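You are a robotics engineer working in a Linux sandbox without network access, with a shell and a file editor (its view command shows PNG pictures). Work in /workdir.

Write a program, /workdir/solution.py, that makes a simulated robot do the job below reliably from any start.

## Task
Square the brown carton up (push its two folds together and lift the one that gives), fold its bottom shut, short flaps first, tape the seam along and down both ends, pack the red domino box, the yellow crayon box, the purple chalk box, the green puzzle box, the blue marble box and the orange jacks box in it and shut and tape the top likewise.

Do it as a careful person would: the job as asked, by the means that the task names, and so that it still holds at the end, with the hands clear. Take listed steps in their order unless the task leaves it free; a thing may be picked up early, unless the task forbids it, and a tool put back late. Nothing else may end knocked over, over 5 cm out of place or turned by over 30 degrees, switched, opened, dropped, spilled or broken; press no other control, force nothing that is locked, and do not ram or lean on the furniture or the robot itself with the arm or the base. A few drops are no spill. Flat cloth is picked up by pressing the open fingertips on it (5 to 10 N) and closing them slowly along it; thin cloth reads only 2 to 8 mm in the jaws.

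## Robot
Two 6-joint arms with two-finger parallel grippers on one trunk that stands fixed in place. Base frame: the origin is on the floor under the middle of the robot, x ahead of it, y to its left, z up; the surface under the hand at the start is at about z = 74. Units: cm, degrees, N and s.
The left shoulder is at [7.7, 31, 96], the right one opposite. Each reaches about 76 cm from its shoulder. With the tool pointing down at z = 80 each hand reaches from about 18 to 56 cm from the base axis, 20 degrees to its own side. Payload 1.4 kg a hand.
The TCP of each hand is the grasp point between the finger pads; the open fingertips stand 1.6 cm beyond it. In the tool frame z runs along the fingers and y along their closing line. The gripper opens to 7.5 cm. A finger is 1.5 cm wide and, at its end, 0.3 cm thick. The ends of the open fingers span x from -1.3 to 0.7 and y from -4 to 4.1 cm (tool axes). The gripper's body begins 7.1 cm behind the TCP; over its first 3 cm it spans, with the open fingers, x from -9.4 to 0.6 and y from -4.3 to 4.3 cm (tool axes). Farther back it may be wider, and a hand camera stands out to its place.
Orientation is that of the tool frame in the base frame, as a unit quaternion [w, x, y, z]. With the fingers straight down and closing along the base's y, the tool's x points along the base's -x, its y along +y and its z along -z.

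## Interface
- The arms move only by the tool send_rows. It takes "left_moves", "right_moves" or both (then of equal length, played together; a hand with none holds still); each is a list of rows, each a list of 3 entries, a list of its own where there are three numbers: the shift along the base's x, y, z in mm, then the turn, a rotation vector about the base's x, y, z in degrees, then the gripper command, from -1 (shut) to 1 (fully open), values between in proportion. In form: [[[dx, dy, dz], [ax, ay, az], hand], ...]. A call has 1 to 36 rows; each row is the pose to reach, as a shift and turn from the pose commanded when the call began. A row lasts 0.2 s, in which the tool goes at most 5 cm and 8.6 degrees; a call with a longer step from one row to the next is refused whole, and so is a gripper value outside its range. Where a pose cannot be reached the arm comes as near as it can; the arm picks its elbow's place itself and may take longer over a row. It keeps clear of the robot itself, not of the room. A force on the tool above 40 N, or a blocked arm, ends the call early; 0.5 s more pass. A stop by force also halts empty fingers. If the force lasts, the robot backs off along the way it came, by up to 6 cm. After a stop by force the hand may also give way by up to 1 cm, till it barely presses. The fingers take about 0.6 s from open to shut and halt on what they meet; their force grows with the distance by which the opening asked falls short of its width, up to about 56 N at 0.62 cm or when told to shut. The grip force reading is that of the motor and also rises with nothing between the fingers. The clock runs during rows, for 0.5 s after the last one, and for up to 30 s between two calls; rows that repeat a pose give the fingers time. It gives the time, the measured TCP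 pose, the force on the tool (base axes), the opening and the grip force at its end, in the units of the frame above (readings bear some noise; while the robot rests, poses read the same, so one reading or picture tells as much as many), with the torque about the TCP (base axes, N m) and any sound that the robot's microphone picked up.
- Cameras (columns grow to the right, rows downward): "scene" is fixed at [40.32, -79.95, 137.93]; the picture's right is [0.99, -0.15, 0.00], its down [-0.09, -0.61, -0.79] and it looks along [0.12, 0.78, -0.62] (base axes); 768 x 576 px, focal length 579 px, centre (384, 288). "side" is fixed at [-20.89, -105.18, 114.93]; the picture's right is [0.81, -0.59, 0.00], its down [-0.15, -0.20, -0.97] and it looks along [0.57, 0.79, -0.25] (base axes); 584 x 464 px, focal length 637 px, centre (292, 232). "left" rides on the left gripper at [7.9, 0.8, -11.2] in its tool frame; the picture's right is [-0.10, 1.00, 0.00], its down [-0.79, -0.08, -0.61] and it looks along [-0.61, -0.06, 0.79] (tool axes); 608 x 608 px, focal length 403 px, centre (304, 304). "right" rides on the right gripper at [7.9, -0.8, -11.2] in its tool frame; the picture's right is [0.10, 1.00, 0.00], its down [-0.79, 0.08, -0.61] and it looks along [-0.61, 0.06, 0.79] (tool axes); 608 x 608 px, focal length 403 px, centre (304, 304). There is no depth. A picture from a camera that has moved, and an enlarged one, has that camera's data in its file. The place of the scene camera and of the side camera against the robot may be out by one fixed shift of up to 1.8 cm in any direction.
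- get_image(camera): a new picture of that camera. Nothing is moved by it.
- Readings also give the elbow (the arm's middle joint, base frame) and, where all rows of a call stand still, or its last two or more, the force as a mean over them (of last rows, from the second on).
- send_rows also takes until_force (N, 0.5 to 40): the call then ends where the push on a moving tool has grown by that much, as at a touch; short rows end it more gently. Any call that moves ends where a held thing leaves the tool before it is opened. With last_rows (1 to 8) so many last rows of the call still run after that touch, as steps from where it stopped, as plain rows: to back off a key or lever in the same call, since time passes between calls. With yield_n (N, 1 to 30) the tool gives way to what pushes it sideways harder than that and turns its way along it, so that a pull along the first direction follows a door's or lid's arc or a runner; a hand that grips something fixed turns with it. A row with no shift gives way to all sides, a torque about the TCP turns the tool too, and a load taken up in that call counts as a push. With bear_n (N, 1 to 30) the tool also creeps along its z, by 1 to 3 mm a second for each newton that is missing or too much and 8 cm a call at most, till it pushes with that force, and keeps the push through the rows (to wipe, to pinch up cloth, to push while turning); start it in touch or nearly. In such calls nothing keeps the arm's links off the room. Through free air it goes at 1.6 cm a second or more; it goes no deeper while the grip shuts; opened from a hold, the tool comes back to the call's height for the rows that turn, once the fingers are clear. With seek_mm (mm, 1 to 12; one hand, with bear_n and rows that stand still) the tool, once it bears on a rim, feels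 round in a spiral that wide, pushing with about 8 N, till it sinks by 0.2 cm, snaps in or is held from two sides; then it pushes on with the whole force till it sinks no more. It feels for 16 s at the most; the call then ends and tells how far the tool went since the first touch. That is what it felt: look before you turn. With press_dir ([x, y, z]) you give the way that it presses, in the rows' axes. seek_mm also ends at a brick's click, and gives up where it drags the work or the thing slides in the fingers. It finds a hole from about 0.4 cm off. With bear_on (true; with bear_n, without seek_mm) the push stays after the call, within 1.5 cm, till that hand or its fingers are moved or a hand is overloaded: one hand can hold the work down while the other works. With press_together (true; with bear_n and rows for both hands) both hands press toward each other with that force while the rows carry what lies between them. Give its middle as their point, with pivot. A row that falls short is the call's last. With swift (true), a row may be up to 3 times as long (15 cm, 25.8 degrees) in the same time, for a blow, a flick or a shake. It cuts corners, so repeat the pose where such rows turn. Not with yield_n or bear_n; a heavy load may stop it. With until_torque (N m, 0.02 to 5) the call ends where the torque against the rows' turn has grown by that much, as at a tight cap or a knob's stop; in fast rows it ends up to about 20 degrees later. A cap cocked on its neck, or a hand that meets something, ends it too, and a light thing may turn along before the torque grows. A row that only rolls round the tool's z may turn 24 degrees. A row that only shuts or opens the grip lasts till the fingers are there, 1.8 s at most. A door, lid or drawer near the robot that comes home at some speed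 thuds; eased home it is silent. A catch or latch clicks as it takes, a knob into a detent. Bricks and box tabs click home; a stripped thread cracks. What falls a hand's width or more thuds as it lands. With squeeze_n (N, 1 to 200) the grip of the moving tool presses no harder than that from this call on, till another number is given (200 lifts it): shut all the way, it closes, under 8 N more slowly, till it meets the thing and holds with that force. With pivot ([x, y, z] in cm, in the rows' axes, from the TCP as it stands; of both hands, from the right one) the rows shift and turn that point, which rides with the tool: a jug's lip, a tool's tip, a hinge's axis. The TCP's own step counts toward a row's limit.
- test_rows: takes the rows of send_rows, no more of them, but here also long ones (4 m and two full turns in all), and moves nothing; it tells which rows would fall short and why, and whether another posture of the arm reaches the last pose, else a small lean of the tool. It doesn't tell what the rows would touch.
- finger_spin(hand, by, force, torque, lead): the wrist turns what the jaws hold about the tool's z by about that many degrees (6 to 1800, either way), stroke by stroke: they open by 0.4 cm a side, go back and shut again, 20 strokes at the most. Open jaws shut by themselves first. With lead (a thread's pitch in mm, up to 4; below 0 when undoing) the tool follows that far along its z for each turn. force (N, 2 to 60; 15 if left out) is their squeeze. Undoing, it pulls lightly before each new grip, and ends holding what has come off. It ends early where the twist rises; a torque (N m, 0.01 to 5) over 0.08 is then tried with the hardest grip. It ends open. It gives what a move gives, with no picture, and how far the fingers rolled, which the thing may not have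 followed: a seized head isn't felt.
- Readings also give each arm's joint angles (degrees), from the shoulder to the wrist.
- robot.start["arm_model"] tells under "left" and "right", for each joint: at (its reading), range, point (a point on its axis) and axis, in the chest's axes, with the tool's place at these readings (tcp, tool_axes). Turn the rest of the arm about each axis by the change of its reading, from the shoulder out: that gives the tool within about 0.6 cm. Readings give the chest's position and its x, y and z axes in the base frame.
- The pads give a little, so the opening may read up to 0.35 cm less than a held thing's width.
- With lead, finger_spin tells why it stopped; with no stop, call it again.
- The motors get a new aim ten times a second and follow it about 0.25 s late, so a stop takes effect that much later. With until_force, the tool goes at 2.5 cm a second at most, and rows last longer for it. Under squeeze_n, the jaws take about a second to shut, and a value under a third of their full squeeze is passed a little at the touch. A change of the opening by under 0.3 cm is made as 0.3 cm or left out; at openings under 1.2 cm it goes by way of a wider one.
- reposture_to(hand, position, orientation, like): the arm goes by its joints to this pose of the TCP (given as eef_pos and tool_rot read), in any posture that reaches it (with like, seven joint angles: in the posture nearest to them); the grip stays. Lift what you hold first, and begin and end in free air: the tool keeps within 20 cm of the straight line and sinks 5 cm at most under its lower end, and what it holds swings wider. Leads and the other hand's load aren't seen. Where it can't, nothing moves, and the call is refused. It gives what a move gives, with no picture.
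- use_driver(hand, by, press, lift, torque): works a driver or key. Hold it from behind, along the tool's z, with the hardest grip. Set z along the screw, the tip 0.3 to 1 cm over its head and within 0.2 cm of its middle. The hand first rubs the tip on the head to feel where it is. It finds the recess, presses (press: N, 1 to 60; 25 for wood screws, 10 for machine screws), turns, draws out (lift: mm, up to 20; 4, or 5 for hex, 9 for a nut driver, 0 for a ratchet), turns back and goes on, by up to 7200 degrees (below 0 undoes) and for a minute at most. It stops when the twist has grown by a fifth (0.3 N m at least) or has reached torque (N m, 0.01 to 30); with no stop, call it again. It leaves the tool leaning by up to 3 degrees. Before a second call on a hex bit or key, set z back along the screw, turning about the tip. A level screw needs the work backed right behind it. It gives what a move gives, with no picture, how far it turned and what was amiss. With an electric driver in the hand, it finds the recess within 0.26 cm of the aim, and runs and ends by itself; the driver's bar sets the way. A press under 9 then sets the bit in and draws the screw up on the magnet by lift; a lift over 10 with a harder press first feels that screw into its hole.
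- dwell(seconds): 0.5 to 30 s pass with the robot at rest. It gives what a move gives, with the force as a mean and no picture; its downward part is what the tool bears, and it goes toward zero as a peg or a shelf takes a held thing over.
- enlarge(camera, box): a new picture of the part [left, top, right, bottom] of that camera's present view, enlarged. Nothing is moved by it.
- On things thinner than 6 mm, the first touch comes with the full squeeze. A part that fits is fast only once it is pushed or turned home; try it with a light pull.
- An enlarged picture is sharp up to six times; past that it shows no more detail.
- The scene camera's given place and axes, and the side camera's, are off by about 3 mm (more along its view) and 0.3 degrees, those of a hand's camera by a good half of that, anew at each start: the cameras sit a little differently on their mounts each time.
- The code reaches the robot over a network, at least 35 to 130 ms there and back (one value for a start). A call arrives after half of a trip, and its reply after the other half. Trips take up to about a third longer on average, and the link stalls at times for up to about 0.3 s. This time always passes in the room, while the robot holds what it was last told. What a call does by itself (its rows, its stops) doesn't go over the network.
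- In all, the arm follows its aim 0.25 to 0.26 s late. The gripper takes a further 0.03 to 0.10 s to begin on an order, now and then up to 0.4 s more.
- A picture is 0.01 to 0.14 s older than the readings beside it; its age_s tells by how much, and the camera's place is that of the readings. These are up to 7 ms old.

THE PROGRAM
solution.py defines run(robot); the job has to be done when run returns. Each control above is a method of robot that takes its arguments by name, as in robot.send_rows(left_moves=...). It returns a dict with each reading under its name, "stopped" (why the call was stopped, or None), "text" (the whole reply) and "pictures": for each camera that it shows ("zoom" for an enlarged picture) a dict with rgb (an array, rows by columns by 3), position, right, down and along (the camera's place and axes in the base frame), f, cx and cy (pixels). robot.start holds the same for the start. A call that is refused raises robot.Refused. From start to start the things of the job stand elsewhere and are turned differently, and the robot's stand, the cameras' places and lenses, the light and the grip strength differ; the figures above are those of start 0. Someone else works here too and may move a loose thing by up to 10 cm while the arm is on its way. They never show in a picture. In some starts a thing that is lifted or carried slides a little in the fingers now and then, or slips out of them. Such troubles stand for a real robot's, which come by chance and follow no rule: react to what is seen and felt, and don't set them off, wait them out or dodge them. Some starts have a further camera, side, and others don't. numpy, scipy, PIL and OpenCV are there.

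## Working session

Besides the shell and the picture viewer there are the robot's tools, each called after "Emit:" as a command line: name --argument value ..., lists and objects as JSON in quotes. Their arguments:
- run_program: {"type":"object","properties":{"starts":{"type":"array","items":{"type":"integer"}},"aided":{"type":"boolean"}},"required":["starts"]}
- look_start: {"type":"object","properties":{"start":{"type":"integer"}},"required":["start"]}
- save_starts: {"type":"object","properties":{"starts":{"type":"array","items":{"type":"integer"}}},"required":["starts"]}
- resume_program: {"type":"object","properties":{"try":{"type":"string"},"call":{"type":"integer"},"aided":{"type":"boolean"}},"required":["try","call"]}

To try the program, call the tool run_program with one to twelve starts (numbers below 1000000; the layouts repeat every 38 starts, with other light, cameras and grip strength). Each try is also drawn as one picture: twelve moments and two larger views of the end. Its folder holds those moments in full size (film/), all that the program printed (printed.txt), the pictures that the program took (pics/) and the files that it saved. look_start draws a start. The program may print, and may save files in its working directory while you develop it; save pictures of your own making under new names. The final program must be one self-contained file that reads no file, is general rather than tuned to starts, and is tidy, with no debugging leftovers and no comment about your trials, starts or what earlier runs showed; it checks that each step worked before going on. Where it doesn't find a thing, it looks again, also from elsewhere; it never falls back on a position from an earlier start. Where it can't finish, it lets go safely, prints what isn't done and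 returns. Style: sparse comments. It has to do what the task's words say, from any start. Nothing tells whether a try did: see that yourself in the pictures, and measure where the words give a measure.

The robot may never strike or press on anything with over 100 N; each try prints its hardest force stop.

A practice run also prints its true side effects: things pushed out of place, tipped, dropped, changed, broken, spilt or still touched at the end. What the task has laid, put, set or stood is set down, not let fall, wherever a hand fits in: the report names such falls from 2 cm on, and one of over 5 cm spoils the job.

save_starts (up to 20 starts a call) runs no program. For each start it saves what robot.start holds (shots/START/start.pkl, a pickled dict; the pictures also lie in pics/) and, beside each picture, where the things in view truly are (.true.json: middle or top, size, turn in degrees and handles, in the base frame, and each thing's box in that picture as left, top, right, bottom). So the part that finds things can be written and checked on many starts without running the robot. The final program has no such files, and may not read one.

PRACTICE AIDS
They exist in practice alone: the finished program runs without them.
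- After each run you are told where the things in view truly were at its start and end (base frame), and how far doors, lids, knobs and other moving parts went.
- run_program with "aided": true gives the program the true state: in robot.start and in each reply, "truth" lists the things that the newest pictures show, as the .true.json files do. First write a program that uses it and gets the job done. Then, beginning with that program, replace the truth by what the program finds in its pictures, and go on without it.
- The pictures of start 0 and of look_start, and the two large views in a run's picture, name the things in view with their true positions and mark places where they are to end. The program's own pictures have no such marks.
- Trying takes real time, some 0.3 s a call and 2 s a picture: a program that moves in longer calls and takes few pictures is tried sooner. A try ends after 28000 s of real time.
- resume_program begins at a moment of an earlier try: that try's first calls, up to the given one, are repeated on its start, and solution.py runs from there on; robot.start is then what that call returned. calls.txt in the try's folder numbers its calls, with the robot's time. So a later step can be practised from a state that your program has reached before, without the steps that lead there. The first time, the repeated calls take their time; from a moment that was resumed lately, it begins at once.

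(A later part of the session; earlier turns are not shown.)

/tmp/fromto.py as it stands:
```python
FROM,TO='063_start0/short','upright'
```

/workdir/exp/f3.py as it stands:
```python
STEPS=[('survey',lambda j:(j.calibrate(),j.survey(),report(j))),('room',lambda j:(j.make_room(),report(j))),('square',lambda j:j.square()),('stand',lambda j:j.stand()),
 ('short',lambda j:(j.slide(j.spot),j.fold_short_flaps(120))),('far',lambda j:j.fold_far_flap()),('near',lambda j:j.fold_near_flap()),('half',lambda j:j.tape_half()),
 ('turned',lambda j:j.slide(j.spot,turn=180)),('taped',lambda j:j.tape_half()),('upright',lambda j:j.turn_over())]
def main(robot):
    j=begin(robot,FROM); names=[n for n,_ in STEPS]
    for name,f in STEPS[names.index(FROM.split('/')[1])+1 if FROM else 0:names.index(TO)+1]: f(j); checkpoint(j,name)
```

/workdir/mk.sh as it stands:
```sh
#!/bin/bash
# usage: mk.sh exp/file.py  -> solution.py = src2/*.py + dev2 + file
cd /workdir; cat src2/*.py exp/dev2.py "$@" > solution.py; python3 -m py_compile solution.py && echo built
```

View /workdir/runs/065_start0/film.png

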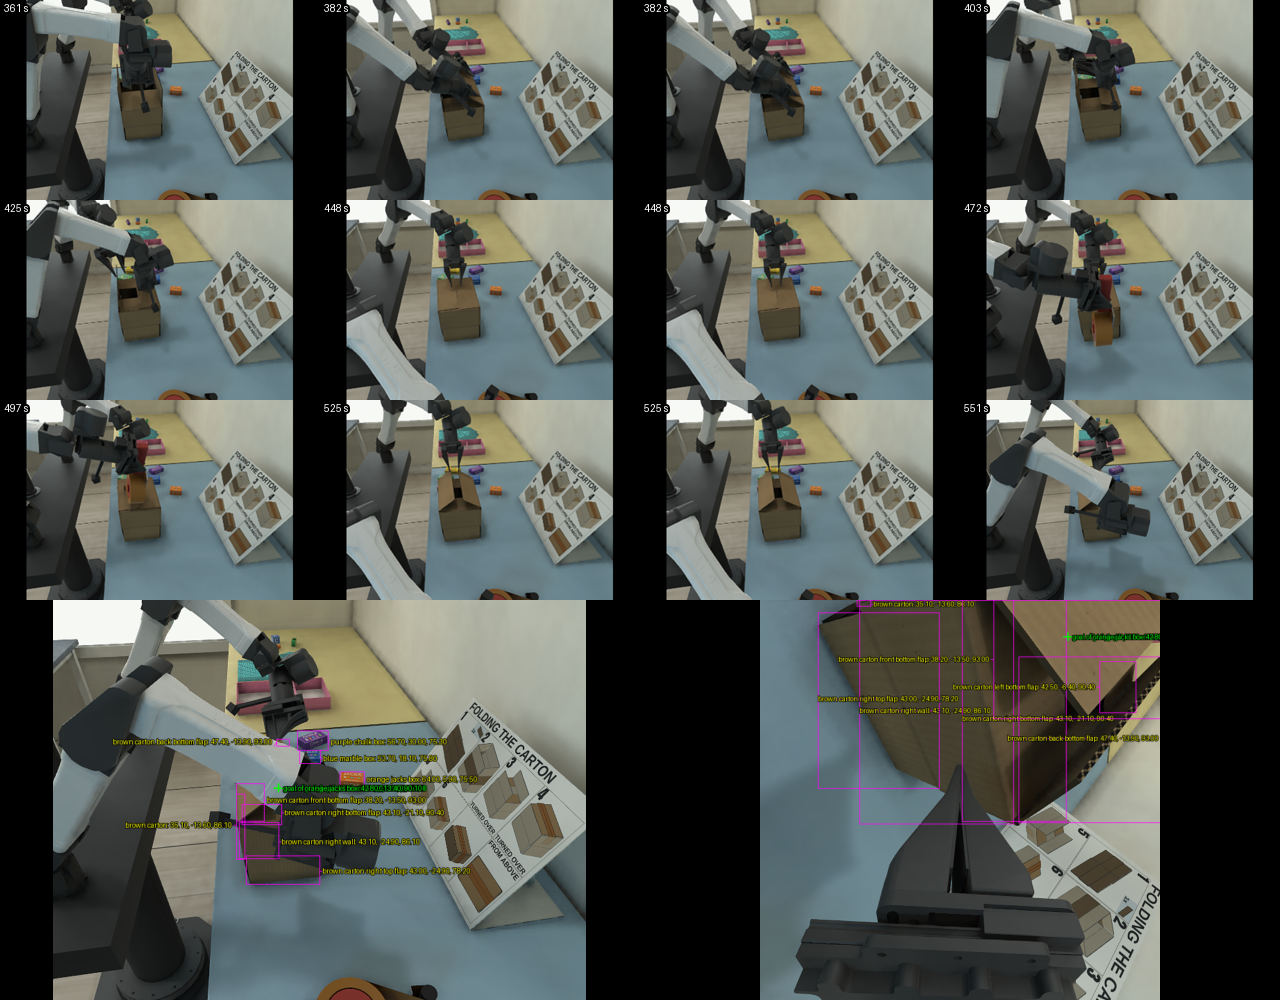

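```bash
cd /workdir; grep -c heard runs/065*/trace.txt; cat exp/gun.py | cut -c1-260; python3 - <<'E'
import cv2,numpy as np,glob
fs=sorted(glob.glob('/workdir/runs/065*/film/*')); print(fs[7:9])
ims=[cv2.imread(f) for f in fs[7:9]]; print(ims[0].shape)
ims=[cv2.resize(i[int(.15*i.shape[0]):int(.8*i.shape[0]),int(.15*i.shape[1]):int(.65*i.shape[1])],(600,585)) for i in ims]
cv2.imwrite('/workdir/pics/b.png',np.hstack(ims))
E
```

```text
0
ROLLER=vec(15.0,-5.8,2.9)
def gun_frame(b,guess):
    T={**alltruth(b),**truth(b.robot.get_image(camera='right'))}; g=T.get('red tape gun')
    if DRY or not g: log('  no gun'); return guess
    log('  GUN',g['centre'],g['yaw'],g.get('tilt'))
    return pose((*g['centre'][:2],TABLE),rot(Z,g['yaw']))
def pick_gun(b):
    b.jaws(right=7.5); b.swing(right=[shifted(b.goal('right'),vec(-3,-12,4)),pose((42,-52,93),rot(Z,-30)@DOWN)]); G=G0=gun_frame(b,pose((53.3,-58.1,74),rot(Z,-13))); a=b.arm['right']; first=pose((-5,-2,2.3),DOWN)
    b.jaws(right=7.5); b.swing(right=shifted(G@first,7*Z)); b.settle('right')
    b.move(right=G@first,step=1.5); b.settle('right',tries=1); b.jaws(right=0,squeeze=200,rows=5); a.weight,a.centre=4.5,vec(-9,2,0)
    T=pose((44,-57,76.4),rot(Z,-120)@DOWN)
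    b.move(right=[shifted(b.goal('right'),4*Z),shifted(T,4*Z)]); a.weight=0; b.move(right=T,step=1); b.jaws(right=7.5); b.move(right=shifted(T,8*Z))
    G=gun_frame(b,T@inv(first)); hold=pose((-4.5,-1.9,2.1),aim(-Z*cosd(15)+X*sind(15),X))
    b.swing(right=shifted(G@hold,Z*7)); b.settle('right'); b.move(right=G@hold,step=1.5); b.settle('right',tries=1); b.jaws(right=0,rows=5)
    if not DRY: hold=inv(gun_frame(b,G))@b.read('right')
    a.weight,a.centre,a.tip=4.5,apply(inv(hold),(4,0,2.9)),apply(inv(hold),ROLLER)
    b.move(right=shifted(b.goal('right'),Z*8),step=1.5); return hold,G0
def gun_pose(B,hold,x,z,phi,y=0):
    s=-B[:3,0]; a=-Z*cosd(phi)+s*sind(phi); c=-np.cross(s,Z)
    R=np.column_stack([a,np.cross(c,a),c]); return pose(apply(B,(x,y,z))-R@ROLLER,R)@hold
def gunlog(b,B,hold,tag,full=True):
    G=inv(B)@b.read('right')@inv(hold); T=alltruth(b) if full else {}; c=T.get('brown carton'); f=flaps(T)
    log(f"{tag} {apply(G,ROLLER).round(1)} phi {atand(-G[0,0],-G[2,0]):.0f} F{b.force('right').round(0)}",c and (c['centre'],c['yaw'],c['tilt']) or '',*[v for k,v in f.items() if k in('fbf','bbf')],*[k for k in T if 'tape' in k and k!='red tape gun'],
        *[l for l in b.last['text'].split('\n') if not l.startswith(('left','right','clock','chest','stops'))])
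    return apply(G,ROLLER)
def heard(b): return ' '.join(l[7:] for l in b.last['text'].split('\n') if l.startswith('heard'))
def strip(b,B,hold,shift=True):
    u,v=B[:3,0],B[:3,1]; S=dict(y=0.0)
    def at(): return apply(inv(B)@b.read('right')@inv(hold),ROLLER)
    def go(x,z,phi=12,fx=0,fz=0,tag='',full=False,step=.6,rows=2,fix=.6):
        b.move(right=gun_pose(B,hold,x,z,phi,S['y']),push={'right':fx*u+fz*Z},step=step,turn=4,rows=rows); r=at(); S['y']=np.clip(S['y']-fix*r[1],-2,2)
        T=alltruth(b) if full else {}; c=T.get('brown carton'); f=flaps(T)
        if tag: log(f"{tag} to {x:.1f},{z:.1f} f {fx:.1f},{fz:.1f} -> {r.round(1)} y {S['y']:.1f}",heard(b),c and (c['centre'],c['yaw'],c['tilt']) or '',*[v for k,v in f.items() if k in('fbf','bbf')])
        return r
    V=lambda t,x=0,cams=('side',): snap(b,t,apply(B,(x,0,0)),r=14,cams=cams)
    go(17,4,step=2,fix=0); go(8.5,4,step=2,fix=0); b.settle('right'); z=3.0
    for k in range(12):
        r=go(8.5,z,fix=0)
        if r[2]-z>.6 or (DRY and k>3): break
        z-=.4
    z0=r[2]
    go(8.5,4,step=1.5,fix=0); go(15,4,step=2,fix=0); go(15,z0-7.5,step=2,fix=0); b.settle('right')
    r=go(12,z0-7.5,12,-1); r=go(r[0],z0-7.5,12,-3,tag='on')
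    for z in (-7.5,-5.5,-3.5,-2): r=go(r[0],z0+z,12,-5,1.,tag='up')
    x0=r[0]
    go(x0-.3,z0-.8,12,-5,0,tag='edge'); go(x0-.8,z0+.2,12,-1,0,tag='over'); r=go(x0-2,z0+.2,12,0,0,tag='over')
    go(x0-2,z0,12,-1.5,-5,tag='press',rows=3); z=z0
    for x in (7.5,5.5,4): r=go(x,z,15,-2,-7,tag='top'); z=np.clip(r[2],z0-1,z0+.5)
    if shift:
        T=b.goal('left'); b.move(left=shifted(T,2*Z),push={'left':0*Z},step=.6); b.move(left=shifted(T,2*Z-5.5*u)); b.move(left=shifted(T,-5.5*u),push={'left':-12*Z},step=.6)
    for x in (2,0,-2): r=go(x,z,25,-2,-7,tag='top',full=x==2); z=np.clip(r[2],z0-1,z0+.5)
    for phi in (40,48,54,60,66):
        go(-2,z,phi,0,-5,tag=f'tilt{phi}')
        if 'snap' in heard(b): break
    go(-2,z+3,phi,0,0,tag='lift',fix=0); go(8,z+9,30,0,0,tag='away',step=2,fix=0); V('strip',4)
def couple(b,B,z,a0,a1,wall,half,off):
    """turn the carton clockwise from a0 to a1 by a fingertip on each of two opposite walls"""
    c=apply(B,(0,0,z)); u=B[:3,0]
    def P(h,a,out=0,up=0):
        s=side_of(h); n=s*rot(Z,wall-a)@-u; t=np.cross(n,Z)*(-1); p=c+n*(half+.5+out)-t*off+Z*up
        return eased(h,tipat(p,aim(-Z*cosd(30)-s*Y*sind(30)+X*.1,-X)))
    both=lambda *a,**k: {h:P(h,*a,**k) for h in HANDS}
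    b.swing(**{h:P(h,a0,2.5,6) for h in HANDS}); b.move(**both(a0,2.5)); b.settle(*HANDS); b.move(**both(a0),step=1)
    for a in np.linspace(a0,a1,5)[1:]:
        b.move(**{h:[P(h,k) for k in np.linspace(a-(a1-a0)/4,a,4)[1:]] for h in HANDS},step=1); N=box_frame(b); log('  turn',a,N[:3,3],round(atand(N[1,0],N[0,0])),b.miss('left'),b.miss('right'))
    b.move(**both(a1,2.5),step=1); b.move(**both(a1,3,6))
['/workdir/runs/065_start0/film/07_472s.png', '/workdir/runs/065_start0/film/08_497s.png']
(400, 640, 3)
```

View /workdir/pics/b.png

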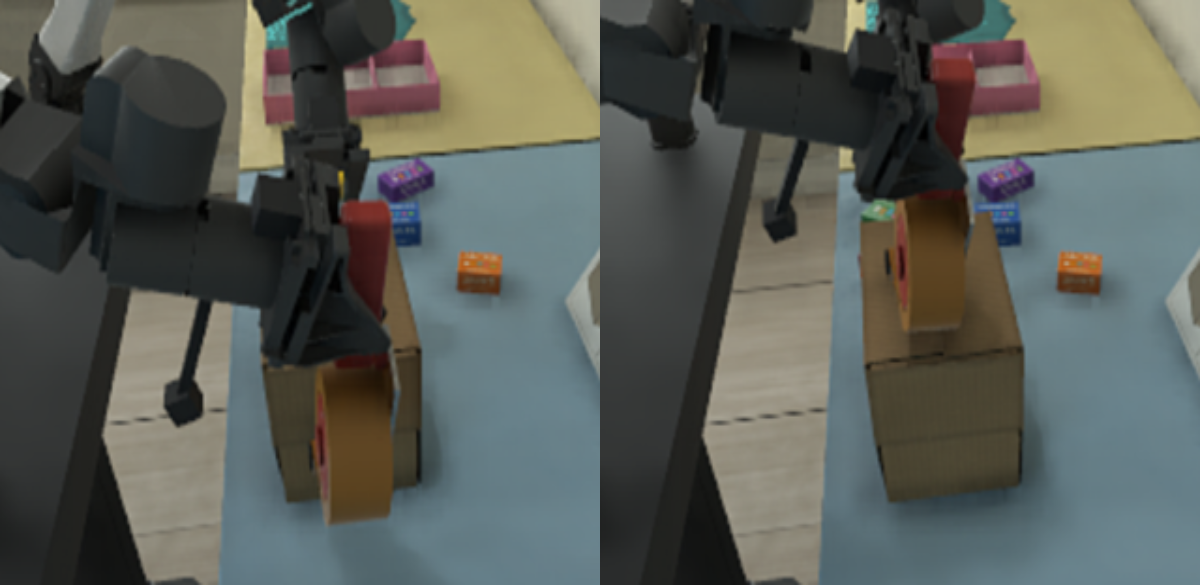

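```bash
cd /workdir; ls; wc -l src2/*.py; cat go.sh; cat src2/h_gun.py
```

```text
__pycache__
dev
exp
go.sh
l.sh
mk.sh
o.sh
pics
runs
shots
solution.py
src
src2
start0
t.sh
v.sh
  209 src2/a_kin.py
  287 src2/b_see.py
   51 src2/c_things.py
  343 src2/d_bot.py
   76 src2/e_cal.py
  143 src2/f_look.py
  354 src2/g_hand.py
  130 src2/h_gun.py
  342 src2/i_job.py
 1935 total
#!/bin/bash
# usage: go.sh FROM|- TO [file]
cd /workdir; f=$([ "$1" = - ] && echo None || echo "'$1'"); echo "FROM,TO=$f,'$2'" > /tmp/fromto.py; ./mk.sh ${3:-exp/f3.py} /tmp/fromto.py
[ "$1" != - ] && grep "CHECKPOINT ${1#*/} " runs/${1%/*}/log.txt


# ---------------------------------------------------------------- the tape gun

TAPING_GRIP = pose(HANDLE, aim(leaning(X, 15), X))
CARRYING_GRIPS = [reaching((along, HANDLE[1], 0.7), aim(leaning(way * X, lean), -X), vec(0.7 * (way > 0) - 1.3 * (way < 0), 0, 1.6))
                  for lean, way in ((15, 1), (28, 1), (40, 1), (50, 1), (0, 1), (15, -1)) for along in (-9.5, -11.5, -14)]


class Gunner(Handler):
    """Moves the tape gun, and lays tape with it."""

    def carrying_grip(self, *poses):
        for least in (0.5, 0):
            for grip in CARRYING_GRIPS:
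                clear = GUN.parts[0].outside(apply(grip, outline(2.2))).min() > 0.3
                if clear and all(self.ease("right", T @ grip, 5.5, ["gun"]) >= least for T in poses):
                    return grip
        return None

    def move_gun(self, T):
        def plan():
            grip = self.carrying_grip(self.where("gun"), T)
            expect(grip is not None, "the tape gun is out of reach")
            return grip, 5.5, np.eye(4)

        self.take("right", "gun", plan, 200, 2.2, GUN_WEIGHT)
        self.put("right", T, 5.5)
        self.see_gun()

    def see_gun(self):
        seen = locate([self.bot.view("right")], GUN, self.where("gun"), 3, 15)
        if seen.sure:
            self.things["gun"] = GUN, seen.T
        else:
            self.find("gun")

    def gun_ready(self, T, least=0.0):
        return (self.ease("right", T @ TAPING_GRIP, 5.5, ["gun"]) >= least
                and all(zone.outside(apply(T, GUN.corners)).min() > 0 for zone in self.zones))

    def stage_gun(self):
        """Lays the gun out of the way, turned so that the wrist can take it for taping."""
        for _ in range(3):
            now = self.where("gun")
            if self.gun_ready(now):
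                return
            places = self.free_places("gun", np.arange(32, 66, 3), np.arange(-76, -44, 3), (10, 22, 35, -110, -125), self.zones)
            places.sort(key=lambda p: gap(p[1], now)[0] + gap(p[1], now)[1] / 8 - 3 * min(p[0], 4))
            T = next((T for least in (0.9, 0.3) for room, T in places
                      if room > 1.5 and self.gun_ready(T, least) and self.carrying_grip(now, T) is not None), None)
            expect(T is not None, "there is no place within reach for the tape gun")
            self.move_gun(T)
        raise Failure("the tape gun cannot be laid ready")

    def return_gun(self):
        for _ in range(3):
            off = gap(*(T @ pose((-4, -1, 0)) for T in (self.where("gun"), self.gun_home)))
            if off[0] < 2 and off[1] < 10:
                return
            self.move_gun(self.gun_home)
        raise Failure("the tape gun is not back in its place")

    def pick_gun(self):
        def plan():
            if not self.gun_ready(self.where("gun")):
                raise Moved("the tape gun has moved")
            self.gun_rest = self.where("gun")
            return TAPING_GRIP, 5.5, np.eye(4)

        self.take("right", "gun", plan, 200, 2.2, GUN_WEIGHT)
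        self.feel_grip("right")

    def feel_grip(self, hand):
        """Sees how the held thing sits between the pads."""
        bot, arm, (name, shape) = self.bot, self.bot.arm[hand], self.held[hand]
        view, tool = bot.view(hand), bot.read(hand)

        def slip(T, x):
            return tool @ pose((x[0], 0, x[1]), rot(Y, x[2])) @ inv(tool) @ T

        guess = tool @ inv(arm.grip)
        tries = [Sighting([view], shape, slip(guess, x), (0.8, 0.5, 0.3, 0.2), slip, (0.5, 0.5, 5.0))
                 for x in [(0, 0, 0)] + [s * d for d in np.diag((1.2, 1.0, 10)) for s in (-1, 1)]]
        seen = max(tries, key=lambda s: s.merit - 0.1 * gap(s.T, guess)[0])
        grip = inv(seen.T) @ tool if seen.share > 0.5 and seen.count > 25 else arm.grip
        arm.carry(shape, grip, arm.weight, apply(inv(grip), ROLLER) if name == "gun" else FINGERTIP)

    def strip(self, B, midway):
        """Rolls tape up the right end wall and along the seam to past its middle. B lies amid the upper hinges."""
        bot, arm, u = self.bot, self.bot.arm["right"], B[:3, 0]
        aside = 0.0

        def roller_at(x, z, tilt):
            down, axle = leaning(-u, tilt), np.cross(u, Z)
            R = np.column_stack([down, np.cross(axle, down), axle])
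            return reaching(apply(B, (x, aside, z)), R, ROLLER) @ arm.grip

        def go(x, z, tilt=12, push=(0, 0), step=0.6, rows=2, steer=0.6):
            nonlocal aside
            bot.move(right=roller_at(x, z, tilt), push={"right": push[0] * u + push[1] * Z}, step=step, turn=4, rows=rows)
            at = apply(inv(B), bot.tip("right"))
            aside = np.clip(aside - steer * at[1], -2, 2)
            return at

        wall = LONG + BOARD + 1.2
        bot.travel("right", roller_at(wall + 5, -6, 12), step=2.5)
        self.feel_grip("right")
        go(wall + 2.5, -6, steer=0)
        bot.settle("right")
        bot.heard = ""
        at = go(wall, -6, push=(-1, 0))
        at = go(at[0], -6, push=(-3, 0))
        for z in (-6, -4.2, -2.4, -0.8):
            at = go(at[0], z, push=(-5, 1))
        expect(abs(at[0] - wall) < 3, "the roller is not on the carton's wall")
        edge, top = at[0], 1.5
        go(edge - 0.2, top - 1.1, push=(-4, 0))
        go(edge - 0.8, top + 0.2, push=(-1, 0))
        go(edge - 1.8, top + 0.2)
        at = go(edge - 1.8, top, push=(-1, -6), rows=4)
        for x, tilt in ((7.5, 15), (5.5, 15), (4, 15), (2, 22), (0, 25), (-2, 25)):
            if x == 2:
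                midway()
            at = go(x, np.clip(at[2], top - 1.2, top + 1), tilt, push=(-2, -7))
        go(at[0], at[2], 30, steer=0, rows=4)
        go(at[0], at[2] + 4, 35, steer=0, step=1)
        for x, z in ((8, 10), (16, 10), (24, 10)):
            if "snap" not in bot.heard:
                go(x, z, 30, step=2, steer=0)
```

```bash
cd /workdir; cat exp/gun.py; cat exp/dev2.py; cat exp/f3.py
```

```text
ROLLER=vec(15.0,-5.8,2.9)
def gun_frame(b,guess):
    T={**alltruth(b),**truth(b.robot.get_image(camera='right'))}; g=T.get('red tape gun')
    if DRY or not g: log('  no gun'); return guess
    log('  GUN',g['centre'],g['yaw'],g.get('tilt'))
    return pose((*g['centre'][:2],TABLE),rot(Z,g['yaw']))
def pick_gun(b):
    b.jaws(right=7.5); b.swing(right=[shifted(b.goal('right'),vec(-3,-12,4)),pose((42,-52,93),rot(Z,-30)@DOWN)]); G=G0=gun_frame(b,pose((53.3,-58.1,74),rot(Z,-13))); a=b.arm['right']; first=pose((-5,-2,2.3),DOWN)
    b.jaws(right=7.5); b.swing(right=shifted(G@first,7*Z)); b.settle('right')
    b.move(right=G@first,step=1.5); b.settle('right',tries=1); b.jaws(right=0,squeeze=200,rows=5); a.weight,a.centre=4.5,vec(-9,2,0)
    T=pose((44,-57,76.4),rot(Z,-120)@DOWN)
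    b.move(right=[shifted(b.goal('right'),4*Z),shifted(T,4*Z)]); a.weight=0; b.move(right=T,step=1); b.jaws(right=7.5); b.move(right=shifted(T,8*Z))
    G=gun_frame(b,T@inv(first)); hold=pose((-4.5,-1.9,2.1),aim(-Z*cosd(15)+X*sind(15),X))
    b.swing(right=shifted(G@hold,Z*7)); b.settle('right'); b.move(right=G@hold,step=1.5); b.settle('right',tries=1); b.jaws(right=0,rows=5)
    if not DRY: hold=inv(gun_frame(b,G))@b.read('right')
    a.weight,a.centre,a.tip=4.5,apply(inv(hold),(4,0,2.9)),apply(inv(hold),ROLLER)
    b.move(right=shifted(b.goal('right'),Z*8),step=1.5); return hold,G0
def gun_pose(B,hold,x,z,phi,y=0):
    s=-B[:3,0]; a=-Z*cosd(phi)+s*sind(phi); c=-np.cross(s,Z)
    R=np.column_stack([a,np.cross(c,a),c]); return pose(apply(B,(x,y,z))-R@ROLLER,R)@hold
def gunlog(b,B,hold,tag,full=True):
    G=inv(B)@b.read('right')@inv(hold); T=alltruth(b) if full else {}; c=T.get('brown carton'); f=flaps(T)
    log(f"{tag} {apply(G,ROLLER).round(1)} phi {atand(-G[0,0],-G[2,0]):.0f} F{b.force('right').round(0)}",c and (c['centre'],c['yaw'],c['tilt']) or '',*[v for k,v in f.items() if k in('fbf','bbf')],*[k for k in T if 'tape' in k and k!='red tape gun'],
        *[l for l in b.last['text'].split('\n') if not l.startswith(('left','right','clock','chest','stops'))])
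    return apply(G,ROLLER)
def heard(b): return ' '.join(l[7:] for l in b.last['text'].split('\n') if l.startswith('heard'))
def strip(b,B,hold,shift=True):
    u,v=B[:3,0],B[:3,1]; S=dict(y=0.0)
    def at(): return apply(inv(B)@b.read('right')@inv(hold),ROLLER)
    def go(x,z,phi=12,fx=0,fz=0,tag='',full=False,step=.6,rows=2,fix=.6):
        b.move(right=gun_pose(B,hold,x,z,phi,S['y']),push={'right':fx*u+fz*Z},step=step,turn=4,rows=rows); r=at(); S['y']=np.clip(S['y']-fix*r[1],-2,2)
        T=alltruth(b) if full else {}; c=T.get('brown carton'); f=flaps(T)
        if tag: log(f"{tag} to {x:.1f},{z:.1f} f {fx:.1f},{fz:.1f} -> {r.round(1)} y {S['y']:.1f}",heard(b),c and (c['centre'],c['yaw'],c['tilt']) or '',*[v for k,v in f.items() if k in('fbf','bbf')])
        return r
    V=lambda t,x=0,cams=('side',): snap(b,t,apply(B,(x,0,0)),r=14,cams=cams)
    go(17,4,step=2,fix=0); go(8.5,4,step=2,fix=0); b.settle('right'); z=3.0
    for k in range(12):
        r=go(8.5,z,fix=0)
        if r[2]-z>.6 or (DRY and k>3): break
        z-=.4
    z0=r[2]
    go(8.5,4,step=1.5,fix=0); go(15,4,step=2,fix=0); go(15,z0-7.5,step=2,fix=0); b.settle('right')
    r=go(12,z0-7.5,12,-1); r=go(r[0],z0-7.5,12,-3,tag='on')
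    for z in (-7.5,-5.5,-3.5,-2): r=go(r[0],z0+z,12,-5,1.,tag='up')
    x0=r[0]
    go(x0-.3,z0-.8,12,-5,0,tag='edge'); go(x0-.8,z0+.2,12,-1,0,tag='over'); r=go(x0-2,z0+.2,12,0,0,tag='over')
    go(x0-2,z0,12,-1.5,-5,tag='press',rows=3); z=z0
    for x in (7.5,5.5,4): r=go(x,z,15,-2,-7,tag='top'); z=np.clip(r[2],z0-1,z0+.5)
    if shift:
        T=b.goal('left'); b.move(left=shifted(T,2*Z),push={'left':0*Z},step=.6); b.move(left=shifted(T,2*Z-5.5*u)); b.move(left=shifted(T,-5.5*u),push={'left':-12*Z},step=.6)
    for x in (2,0,-2): r=go(x,z,25,-2,-7,tag='top',full=x==2); z=np.clip(r[2],z0-1,z0+.5)
    for phi in (40,48,54,60,66):
        go(-2,z,phi,0,-5,tag=f'tilt{phi}')
        if 'snap' in heard(b): break
    go(-2,z+3,phi,0,0,tag='lift',fix=0); go(8,z+9,30,0,0,tag='away',step=2,fix=0); V('strip',4)
def couple(b,B,z,a0,a1,wall,half,off):
    """turn the carton clockwise from a0 to a1 by a fingertip on each of two opposite walls"""
    c=apply(B,(0,0,z)); u=B[:3,0]
    def P(h,a,out=0,up=0):
        s=side_of(h); n=s*rot(Z,wall-a)@-u; t=np.cross(n,Z)*(-1); p=c+n*(half+.5+out)-t*off+Z*up
        return eased(h,tipat(p,aim(-Z*cosd(30)-s*Y*sind(30)+X*.1,-X)))
    both=lambda *a,**k: {h:P(h,*a,**k) for h in HANDS}
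    b.swing(**{h:P(h,a0,2.5,6) for h in HANDS}); b.move(**both(a0,2.5)); b.settle(*HANDS); b.move(**both(a0),step=1)
    for a in np.linspace(a0,a1,5)[1:]:
        b.move(**{h:[P(h,k) for k in np.linspace(a-(a1-a0)/4,a,4)[1:]] for h in HANDS},step=1); N=box_frame(b); log('  turn',a,N[:3,3],round(atand(N[1,0],N[0,0])),b.miss('left'),b.miss('right'))
    b.move(**both(a1,2.5),step=1); b.move(**both(a1,3,6))

# ---- development helpers
import json, pickle, time, os, traceback
np.set_printoptions(precision=2, suppress=True, linewidth=200)
_LOG = open('log.txt', 'a'); _TR = open('trace.txt', 'a'); _JL = open('joints.pk', 'ab'); DRY = False; _J = [None]; _N = [0]; _T = {}; _T0 = time.time()
def log(*a):
    print(*a, file=_LOG, flush=True)
def origin(skip=()):
    fs = [f for f in traceback.extract_stack() if f.filename.endswith('solution.py') and not f.name.startswith(('_', '<', 'origin')) and f.name not in skip]
    return '>'.join(f'{f.name}:{f.lineno}' for f in fs[-2:])
class Counter:
    def __init__(self, robot, n=0):
        self._r, self.n, self.start, self.Refused = robot, n, robot.start, robot.Refused
    def __getattr__(self, name):
        f = getattr(self._r, name)
        def g(**k):
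            self.n += 1; r = f(**k)
            if not DRY and name in ('send_rows', 'dwell') and _J[0]:
                b = _J[0].bot; old, b.last = b.last, r
                pickle.dump((self.n, name, k, {h: (a.nominal.ik(a.sent)[0], b.joints(h), a.way.copy(), a.trim.copy(), a.push.copy(), a.weight) for h, a in b.arm.items()}), _JL); _JL.flush(); b.last = old
            if r.get('truth') and r.get('pictures'): _T.update({t['name']: dict(t, n=self.n) for t in r['truth']})
            return r
        return g
class _P(pickle.Pickler):
    def persistent_id(self, o):
        if isinstance(o, type) and globals().get(o.__name__) is o and o.__module__ == Bot.__module__: return o.__name__
        if isinstance(o, Counter): return 'robot'
class _U(pickle.Unpickler):
    def persistent_load(self, k): return self.robot if k == 'robot' else globals()[k]
def checkpoint(j, name):
    if DRY: log('#', name); return
    with open(name + '.ck', 'wb') as f: _P(f).dump((j.bot.robot.n, _N[0], j))
    log(f'CHECKPOINT {name} call {j.bot.robot.n} t {j.bot.last["clock"]} real {time.time()-_T0:.0f}')
def begin(robot, ck=None):
    rob = Counter(robot)
    if ck is None: _J[0] = Job(rob)
    else:
        u = _U(open('/workdir/runs/' + ck + '.ck', 'rb')); u.robot = rob; rob.n, _N[0], _J[0] = u.load()
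        for a in _J[0].bot.arm.values(): a.__dict__.setdefault('lag', np.array([-STICTION, STICTION]))
    return _J[0]
def fresh(): return {k: t for k, t in _T.items() if t['n'] >= _J[0].bot.robot.n - 3}
def flaps(T): return {''.join(w[0] for w in k.split()[2:]): t['now'] for k, t in T.items() if k.startswith('brown carton') and 'now' in t}
def cshort(T=None):
    T = fresh() if T is None else T; f = flaps(T); c = T.get('brown carton'); w = f.get('lw', f.get('rw', 180 - f['bw'] if 'bw' in f else None))
    return (f"{c['centre']} yaw {c['yaw']} tilt {c['tilt']}" if c else '-') + f' wall {w} ' + ' '.join(f'{k}={v:.0f}' for k, v in sorted(f.items()) if k.endswith('f') and abs(v) > 2)
def keep(v, tag):
    _N[0] += 1; name = f's{_N[0]:03d}_{tag}_{v.camera}'; cv2.imwrite(name + '.png', v.raw[..., ::-1]); j = _J[0]
    with open(name + '.pk', 'wb') as f: _P(f).dump(dict(T=v.T, f=v.f, c=v.centre, free=np.packbits(v.free > .5), gains=j.bot.gains.get(v.camera), things={k: t for k, t in j.things.items()}, truth=fresh(), camera=v.camera))
_view = Bot.view
def _viewed(self, camera, around=None, radius=0.0, picture=None):
    picture = picture or self.picture(camera, around, radius); v = _view(self, camera, picture=picture); v.raw = picture['rgb']
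    if not DRY: keep(v, origin(('view', 'glance', 'sweep', 'snap')).split('>')[-1].split(':')[0])
    return v
Bot.view = _viewed
def snap(tag='', cam='side', around=None, r=24):
    j = _J[0]; b = j.bot
    if DRY: return
    if cam not in b.robot.start['pictures'] and cam == 'side' and not hasattr(b, 'side'): cam = 'scene'
    around = j.where('carton')[:3, 3] + 11 * Z if around is None else np.asarray(around, float)
    if cam == 'side':
        if not hasattr(b, 'side'): b.side = b.robot.start['pictures']['side']
        old, b.scene = b.scene, b.side; whole = View(b.side, camera_pose(b.side)); b.scene = old
        H, W = whole.free.shape; s = whole.f * r / np.linalg.norm(around - whole.T[:3, 3]); uv = whole.project(around)
        p = b.robot.enlarge(camera='side', box=[int(c) for c in (max(0, uv[0] - s * 4 / 3), max(0, uv[1] - s), min(W, uv[0] + s * 4 / 3), min(H, uv[1] + s))])['pictures']['zoom']
    else: p = b.picture(cam, around, r)
    _N[0] += 1; cv2.imwrite(f's{_N[0]:03d}_{tag}_snap.png', p['rgb'][..., ::-1]); log('  TRUE', tag, cshort())
def brief(tag, hands=HANDS):
    b = _J[0].bot; log(f"  {tag} " + ' | '.join(f"{h[0]} {b.tip(h).round(1)} e{b.miss(h).round(1)} w{b.width(h)}" for h in hands))
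def show(T): return f'({T[0,3]:.1f},{T[1,3]:.1f},{yaw_of(T):.0f})'
_send = Bot.send
def _sent(self, rows, opening=None, **o):
    why = _send(self, rows, opening, **o)
    if not DRY:
        print(self.robot.n, origin(('play', 'move', 'press')), *[f"{h[0]} {self.tip(h).round(1)} e{self.miss(h).round(1)} r{gap(self.read(h), self.goal(h))[1]:.0f} w{self.width(h)}" + (f" p{self.arm[h].push.round(0)}" if np.any(self.arm[h].push) else '') for h in HANDS if h in rows or np.any(self.arm[h].push)], *[l for l in self.last['text'].splitlines() if l.startswith('heard')], file=_TR, flush=True)
    if why: log('  !! STOP', origin(('play', 'move', 'press', 'settle', 'travel')), why[:130])
    return why
Bot.send = _sent
_play = Bot.play
def _played(self, poses, push=None, **o):
    for h, path in poses.items():
        ms = [self.arm[h].ik(T) for T in path]; i = int(np.argmin([m[1] for m in ms]))
        if ms[i][1] < -1: log('  !! REACH', origin(('play', 'move', 'press', 'settle')), h, path[i][:3, 3], ms[i][0].round(0), round(ms[i][1], 1))
    return _play(self, poses, push, **o)
Bot.play = _played
_see = Lookout.see_carton
def _seen(self, shapes=None, guess=None, *a, **k):
    g = self.where('carton') if guess is None else guess; views = _see(self, shapes, guess, *a, **k); sh, T = self.things['carton']
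    if not DRY:
        s = Sighting(views, sh, T, (.2,)); log(f'  see {origin(("see_carton",))} {show(g)}->{show(T)} r{sh.roll} w{sh.wall} n{s.count} sh{s.share:.2f} sc{s.score:.2f} v{len(views)} |', cshort())
    return views
Lookout.see_carton = _seen
_adjust = adjust
def adjust(bot, fits, T):
    U, m = _adjust(bot, fits, T); log('  cal', ''.join(v.camera[0] for v, _ in fits), m.round(0).astype(int), show(U), bot.arm['left'].offset.round(1), bot.arm['right'].offset.round(1)); return U, m
def true_of(name):
    return next((t for k, t in _T.items() if k.startswith(name if name != 'gun' else 'red tape gun') and (name == 'gun' or k.endswith('box'))), None)
def report(j):
    out = []
    for k, (s, T) in j.things.items():
        t = true_of(k) if k in TOYS or k == 'gun' else None
        if t and k == 'gun': T = T @ pose((-4.0, -.8, 0))
        out.append(f'{k}{show(T)}' + (f'e{(T[:2,3]-t["centre"][:2]).round(1)}{wrap(yaw_of(T)-t["yaw"],180):.0f}' if t else ''))
    log('  ', ' '.join(out))
_Failure_init = Failure.__init__
def _failing(self, *a):
    _Failure_init(self, *a); log('  !! FAIL', origin(('expect', 'play', 'move', 'press', 'settle')), str(a[0])[:100] if a else '')
Failure.__init__ = _failing
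def run(robot):
    try: main(robot)
    except Exception as e:
        log('ABORT', repr(e)[:200], [(f.name, f.lineno) for f in traceback.extract_tb(e.__traceback__)][1:])
        if not DRY and 'carton' in _J[0].things: snap('abort', r=30)
def watch(fn, every=1, split=0, r=24):
    """after each move made by the function fn: log the truth and keep a picture"""
    old = Bot.move; k = [0]
    def move(self, *a, **o):
        hands = [h for h in HANDS if h in o]; line = sys._getframe(1).f_lineno
        if sys._getframe(1).f_code.co_name != fn: return old(self, *a, **o)
        parts = [o]
        if split and all(isinstance(o[h], list) for h in hands): parts = [{**o, **{h: o[h][i] for h in hands}} for i in range(len(o[hands[0]]))]
        elif split and not any(isinstance(o[h], list) for h in hands) and any(np.any(self.arm[h].push) for h in hands):
            n = max(1, int(max(gap(self.goal(h), o[h])[0] for h in hands) / split)); parts = [{**o, **{h: blend(self.goal(h), o[h], (i + 1) / n) for h in hands}} for i in range(n)]
        for p in parts:
            old(self, *a, **p)
            if not DRY and any(np.any(self.arm[h].push) for h in HANDS):
                k[0] += 1
                if k[0] % every == 0: snap(f'{fn}{line}', r=r); brief('    ')
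    Bot.move = move
import sys
def watch2(fn, r=26, parts=3):
    """after each move made by fn (lists of waypoints in a few parts): log the truth and keep a picture"""
    old = Bot.move
    def move(self, *a, **o):
        if sys._getframe(1).f_code.co_name != fn or DRY: return old(self, *a, **o)
        hands = [h for h in HANDS if h in o]; n = max(len(o[h]) if isinstance(o[h], list) else 1 for h in hands)
        for ix in np.array_split(np.arange(n), min(parts, n)):
            old(self, *a, **{**o, **{h: [o[h][i] for i in ix] for h in hands if isinstance(o[h], list)}})
            snap(f'{fn}{sys._getframe(1).f_lineno}', r=r); brief('    ', hands)
    Bot.move = move
STEPS=[('survey',lambda j:(j.calibrate(),j.survey(),report(j))),('room',lambda j:(j.make_room(),report(j))),('square',lambda j:j.square()),('stand',lambda j:j.stand()),
 ('short',lambda j:(j.slide(j.spot),j.fold_short_flaps(120))),('far',lambda j:j.fold_far_flap()),('near',lambda j:j.fold_near_flap()),('half',lambda j:j.tape_half()),
 ('turned',lambda j:j.slide(j.spot,turn=180)),('taped',lambda j:j.tape_half()),('upright',lambda j:j.turn_over())]
def main(robot):
    j=begin(robot,FROM); names=[n for n,_ in STEPS]
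    for name,f in STEPS[names.index(FROM.split('/')[1])+1 if FROM else 0:names.index(TO)+1]: f(j); checkpoint(j,name)
```

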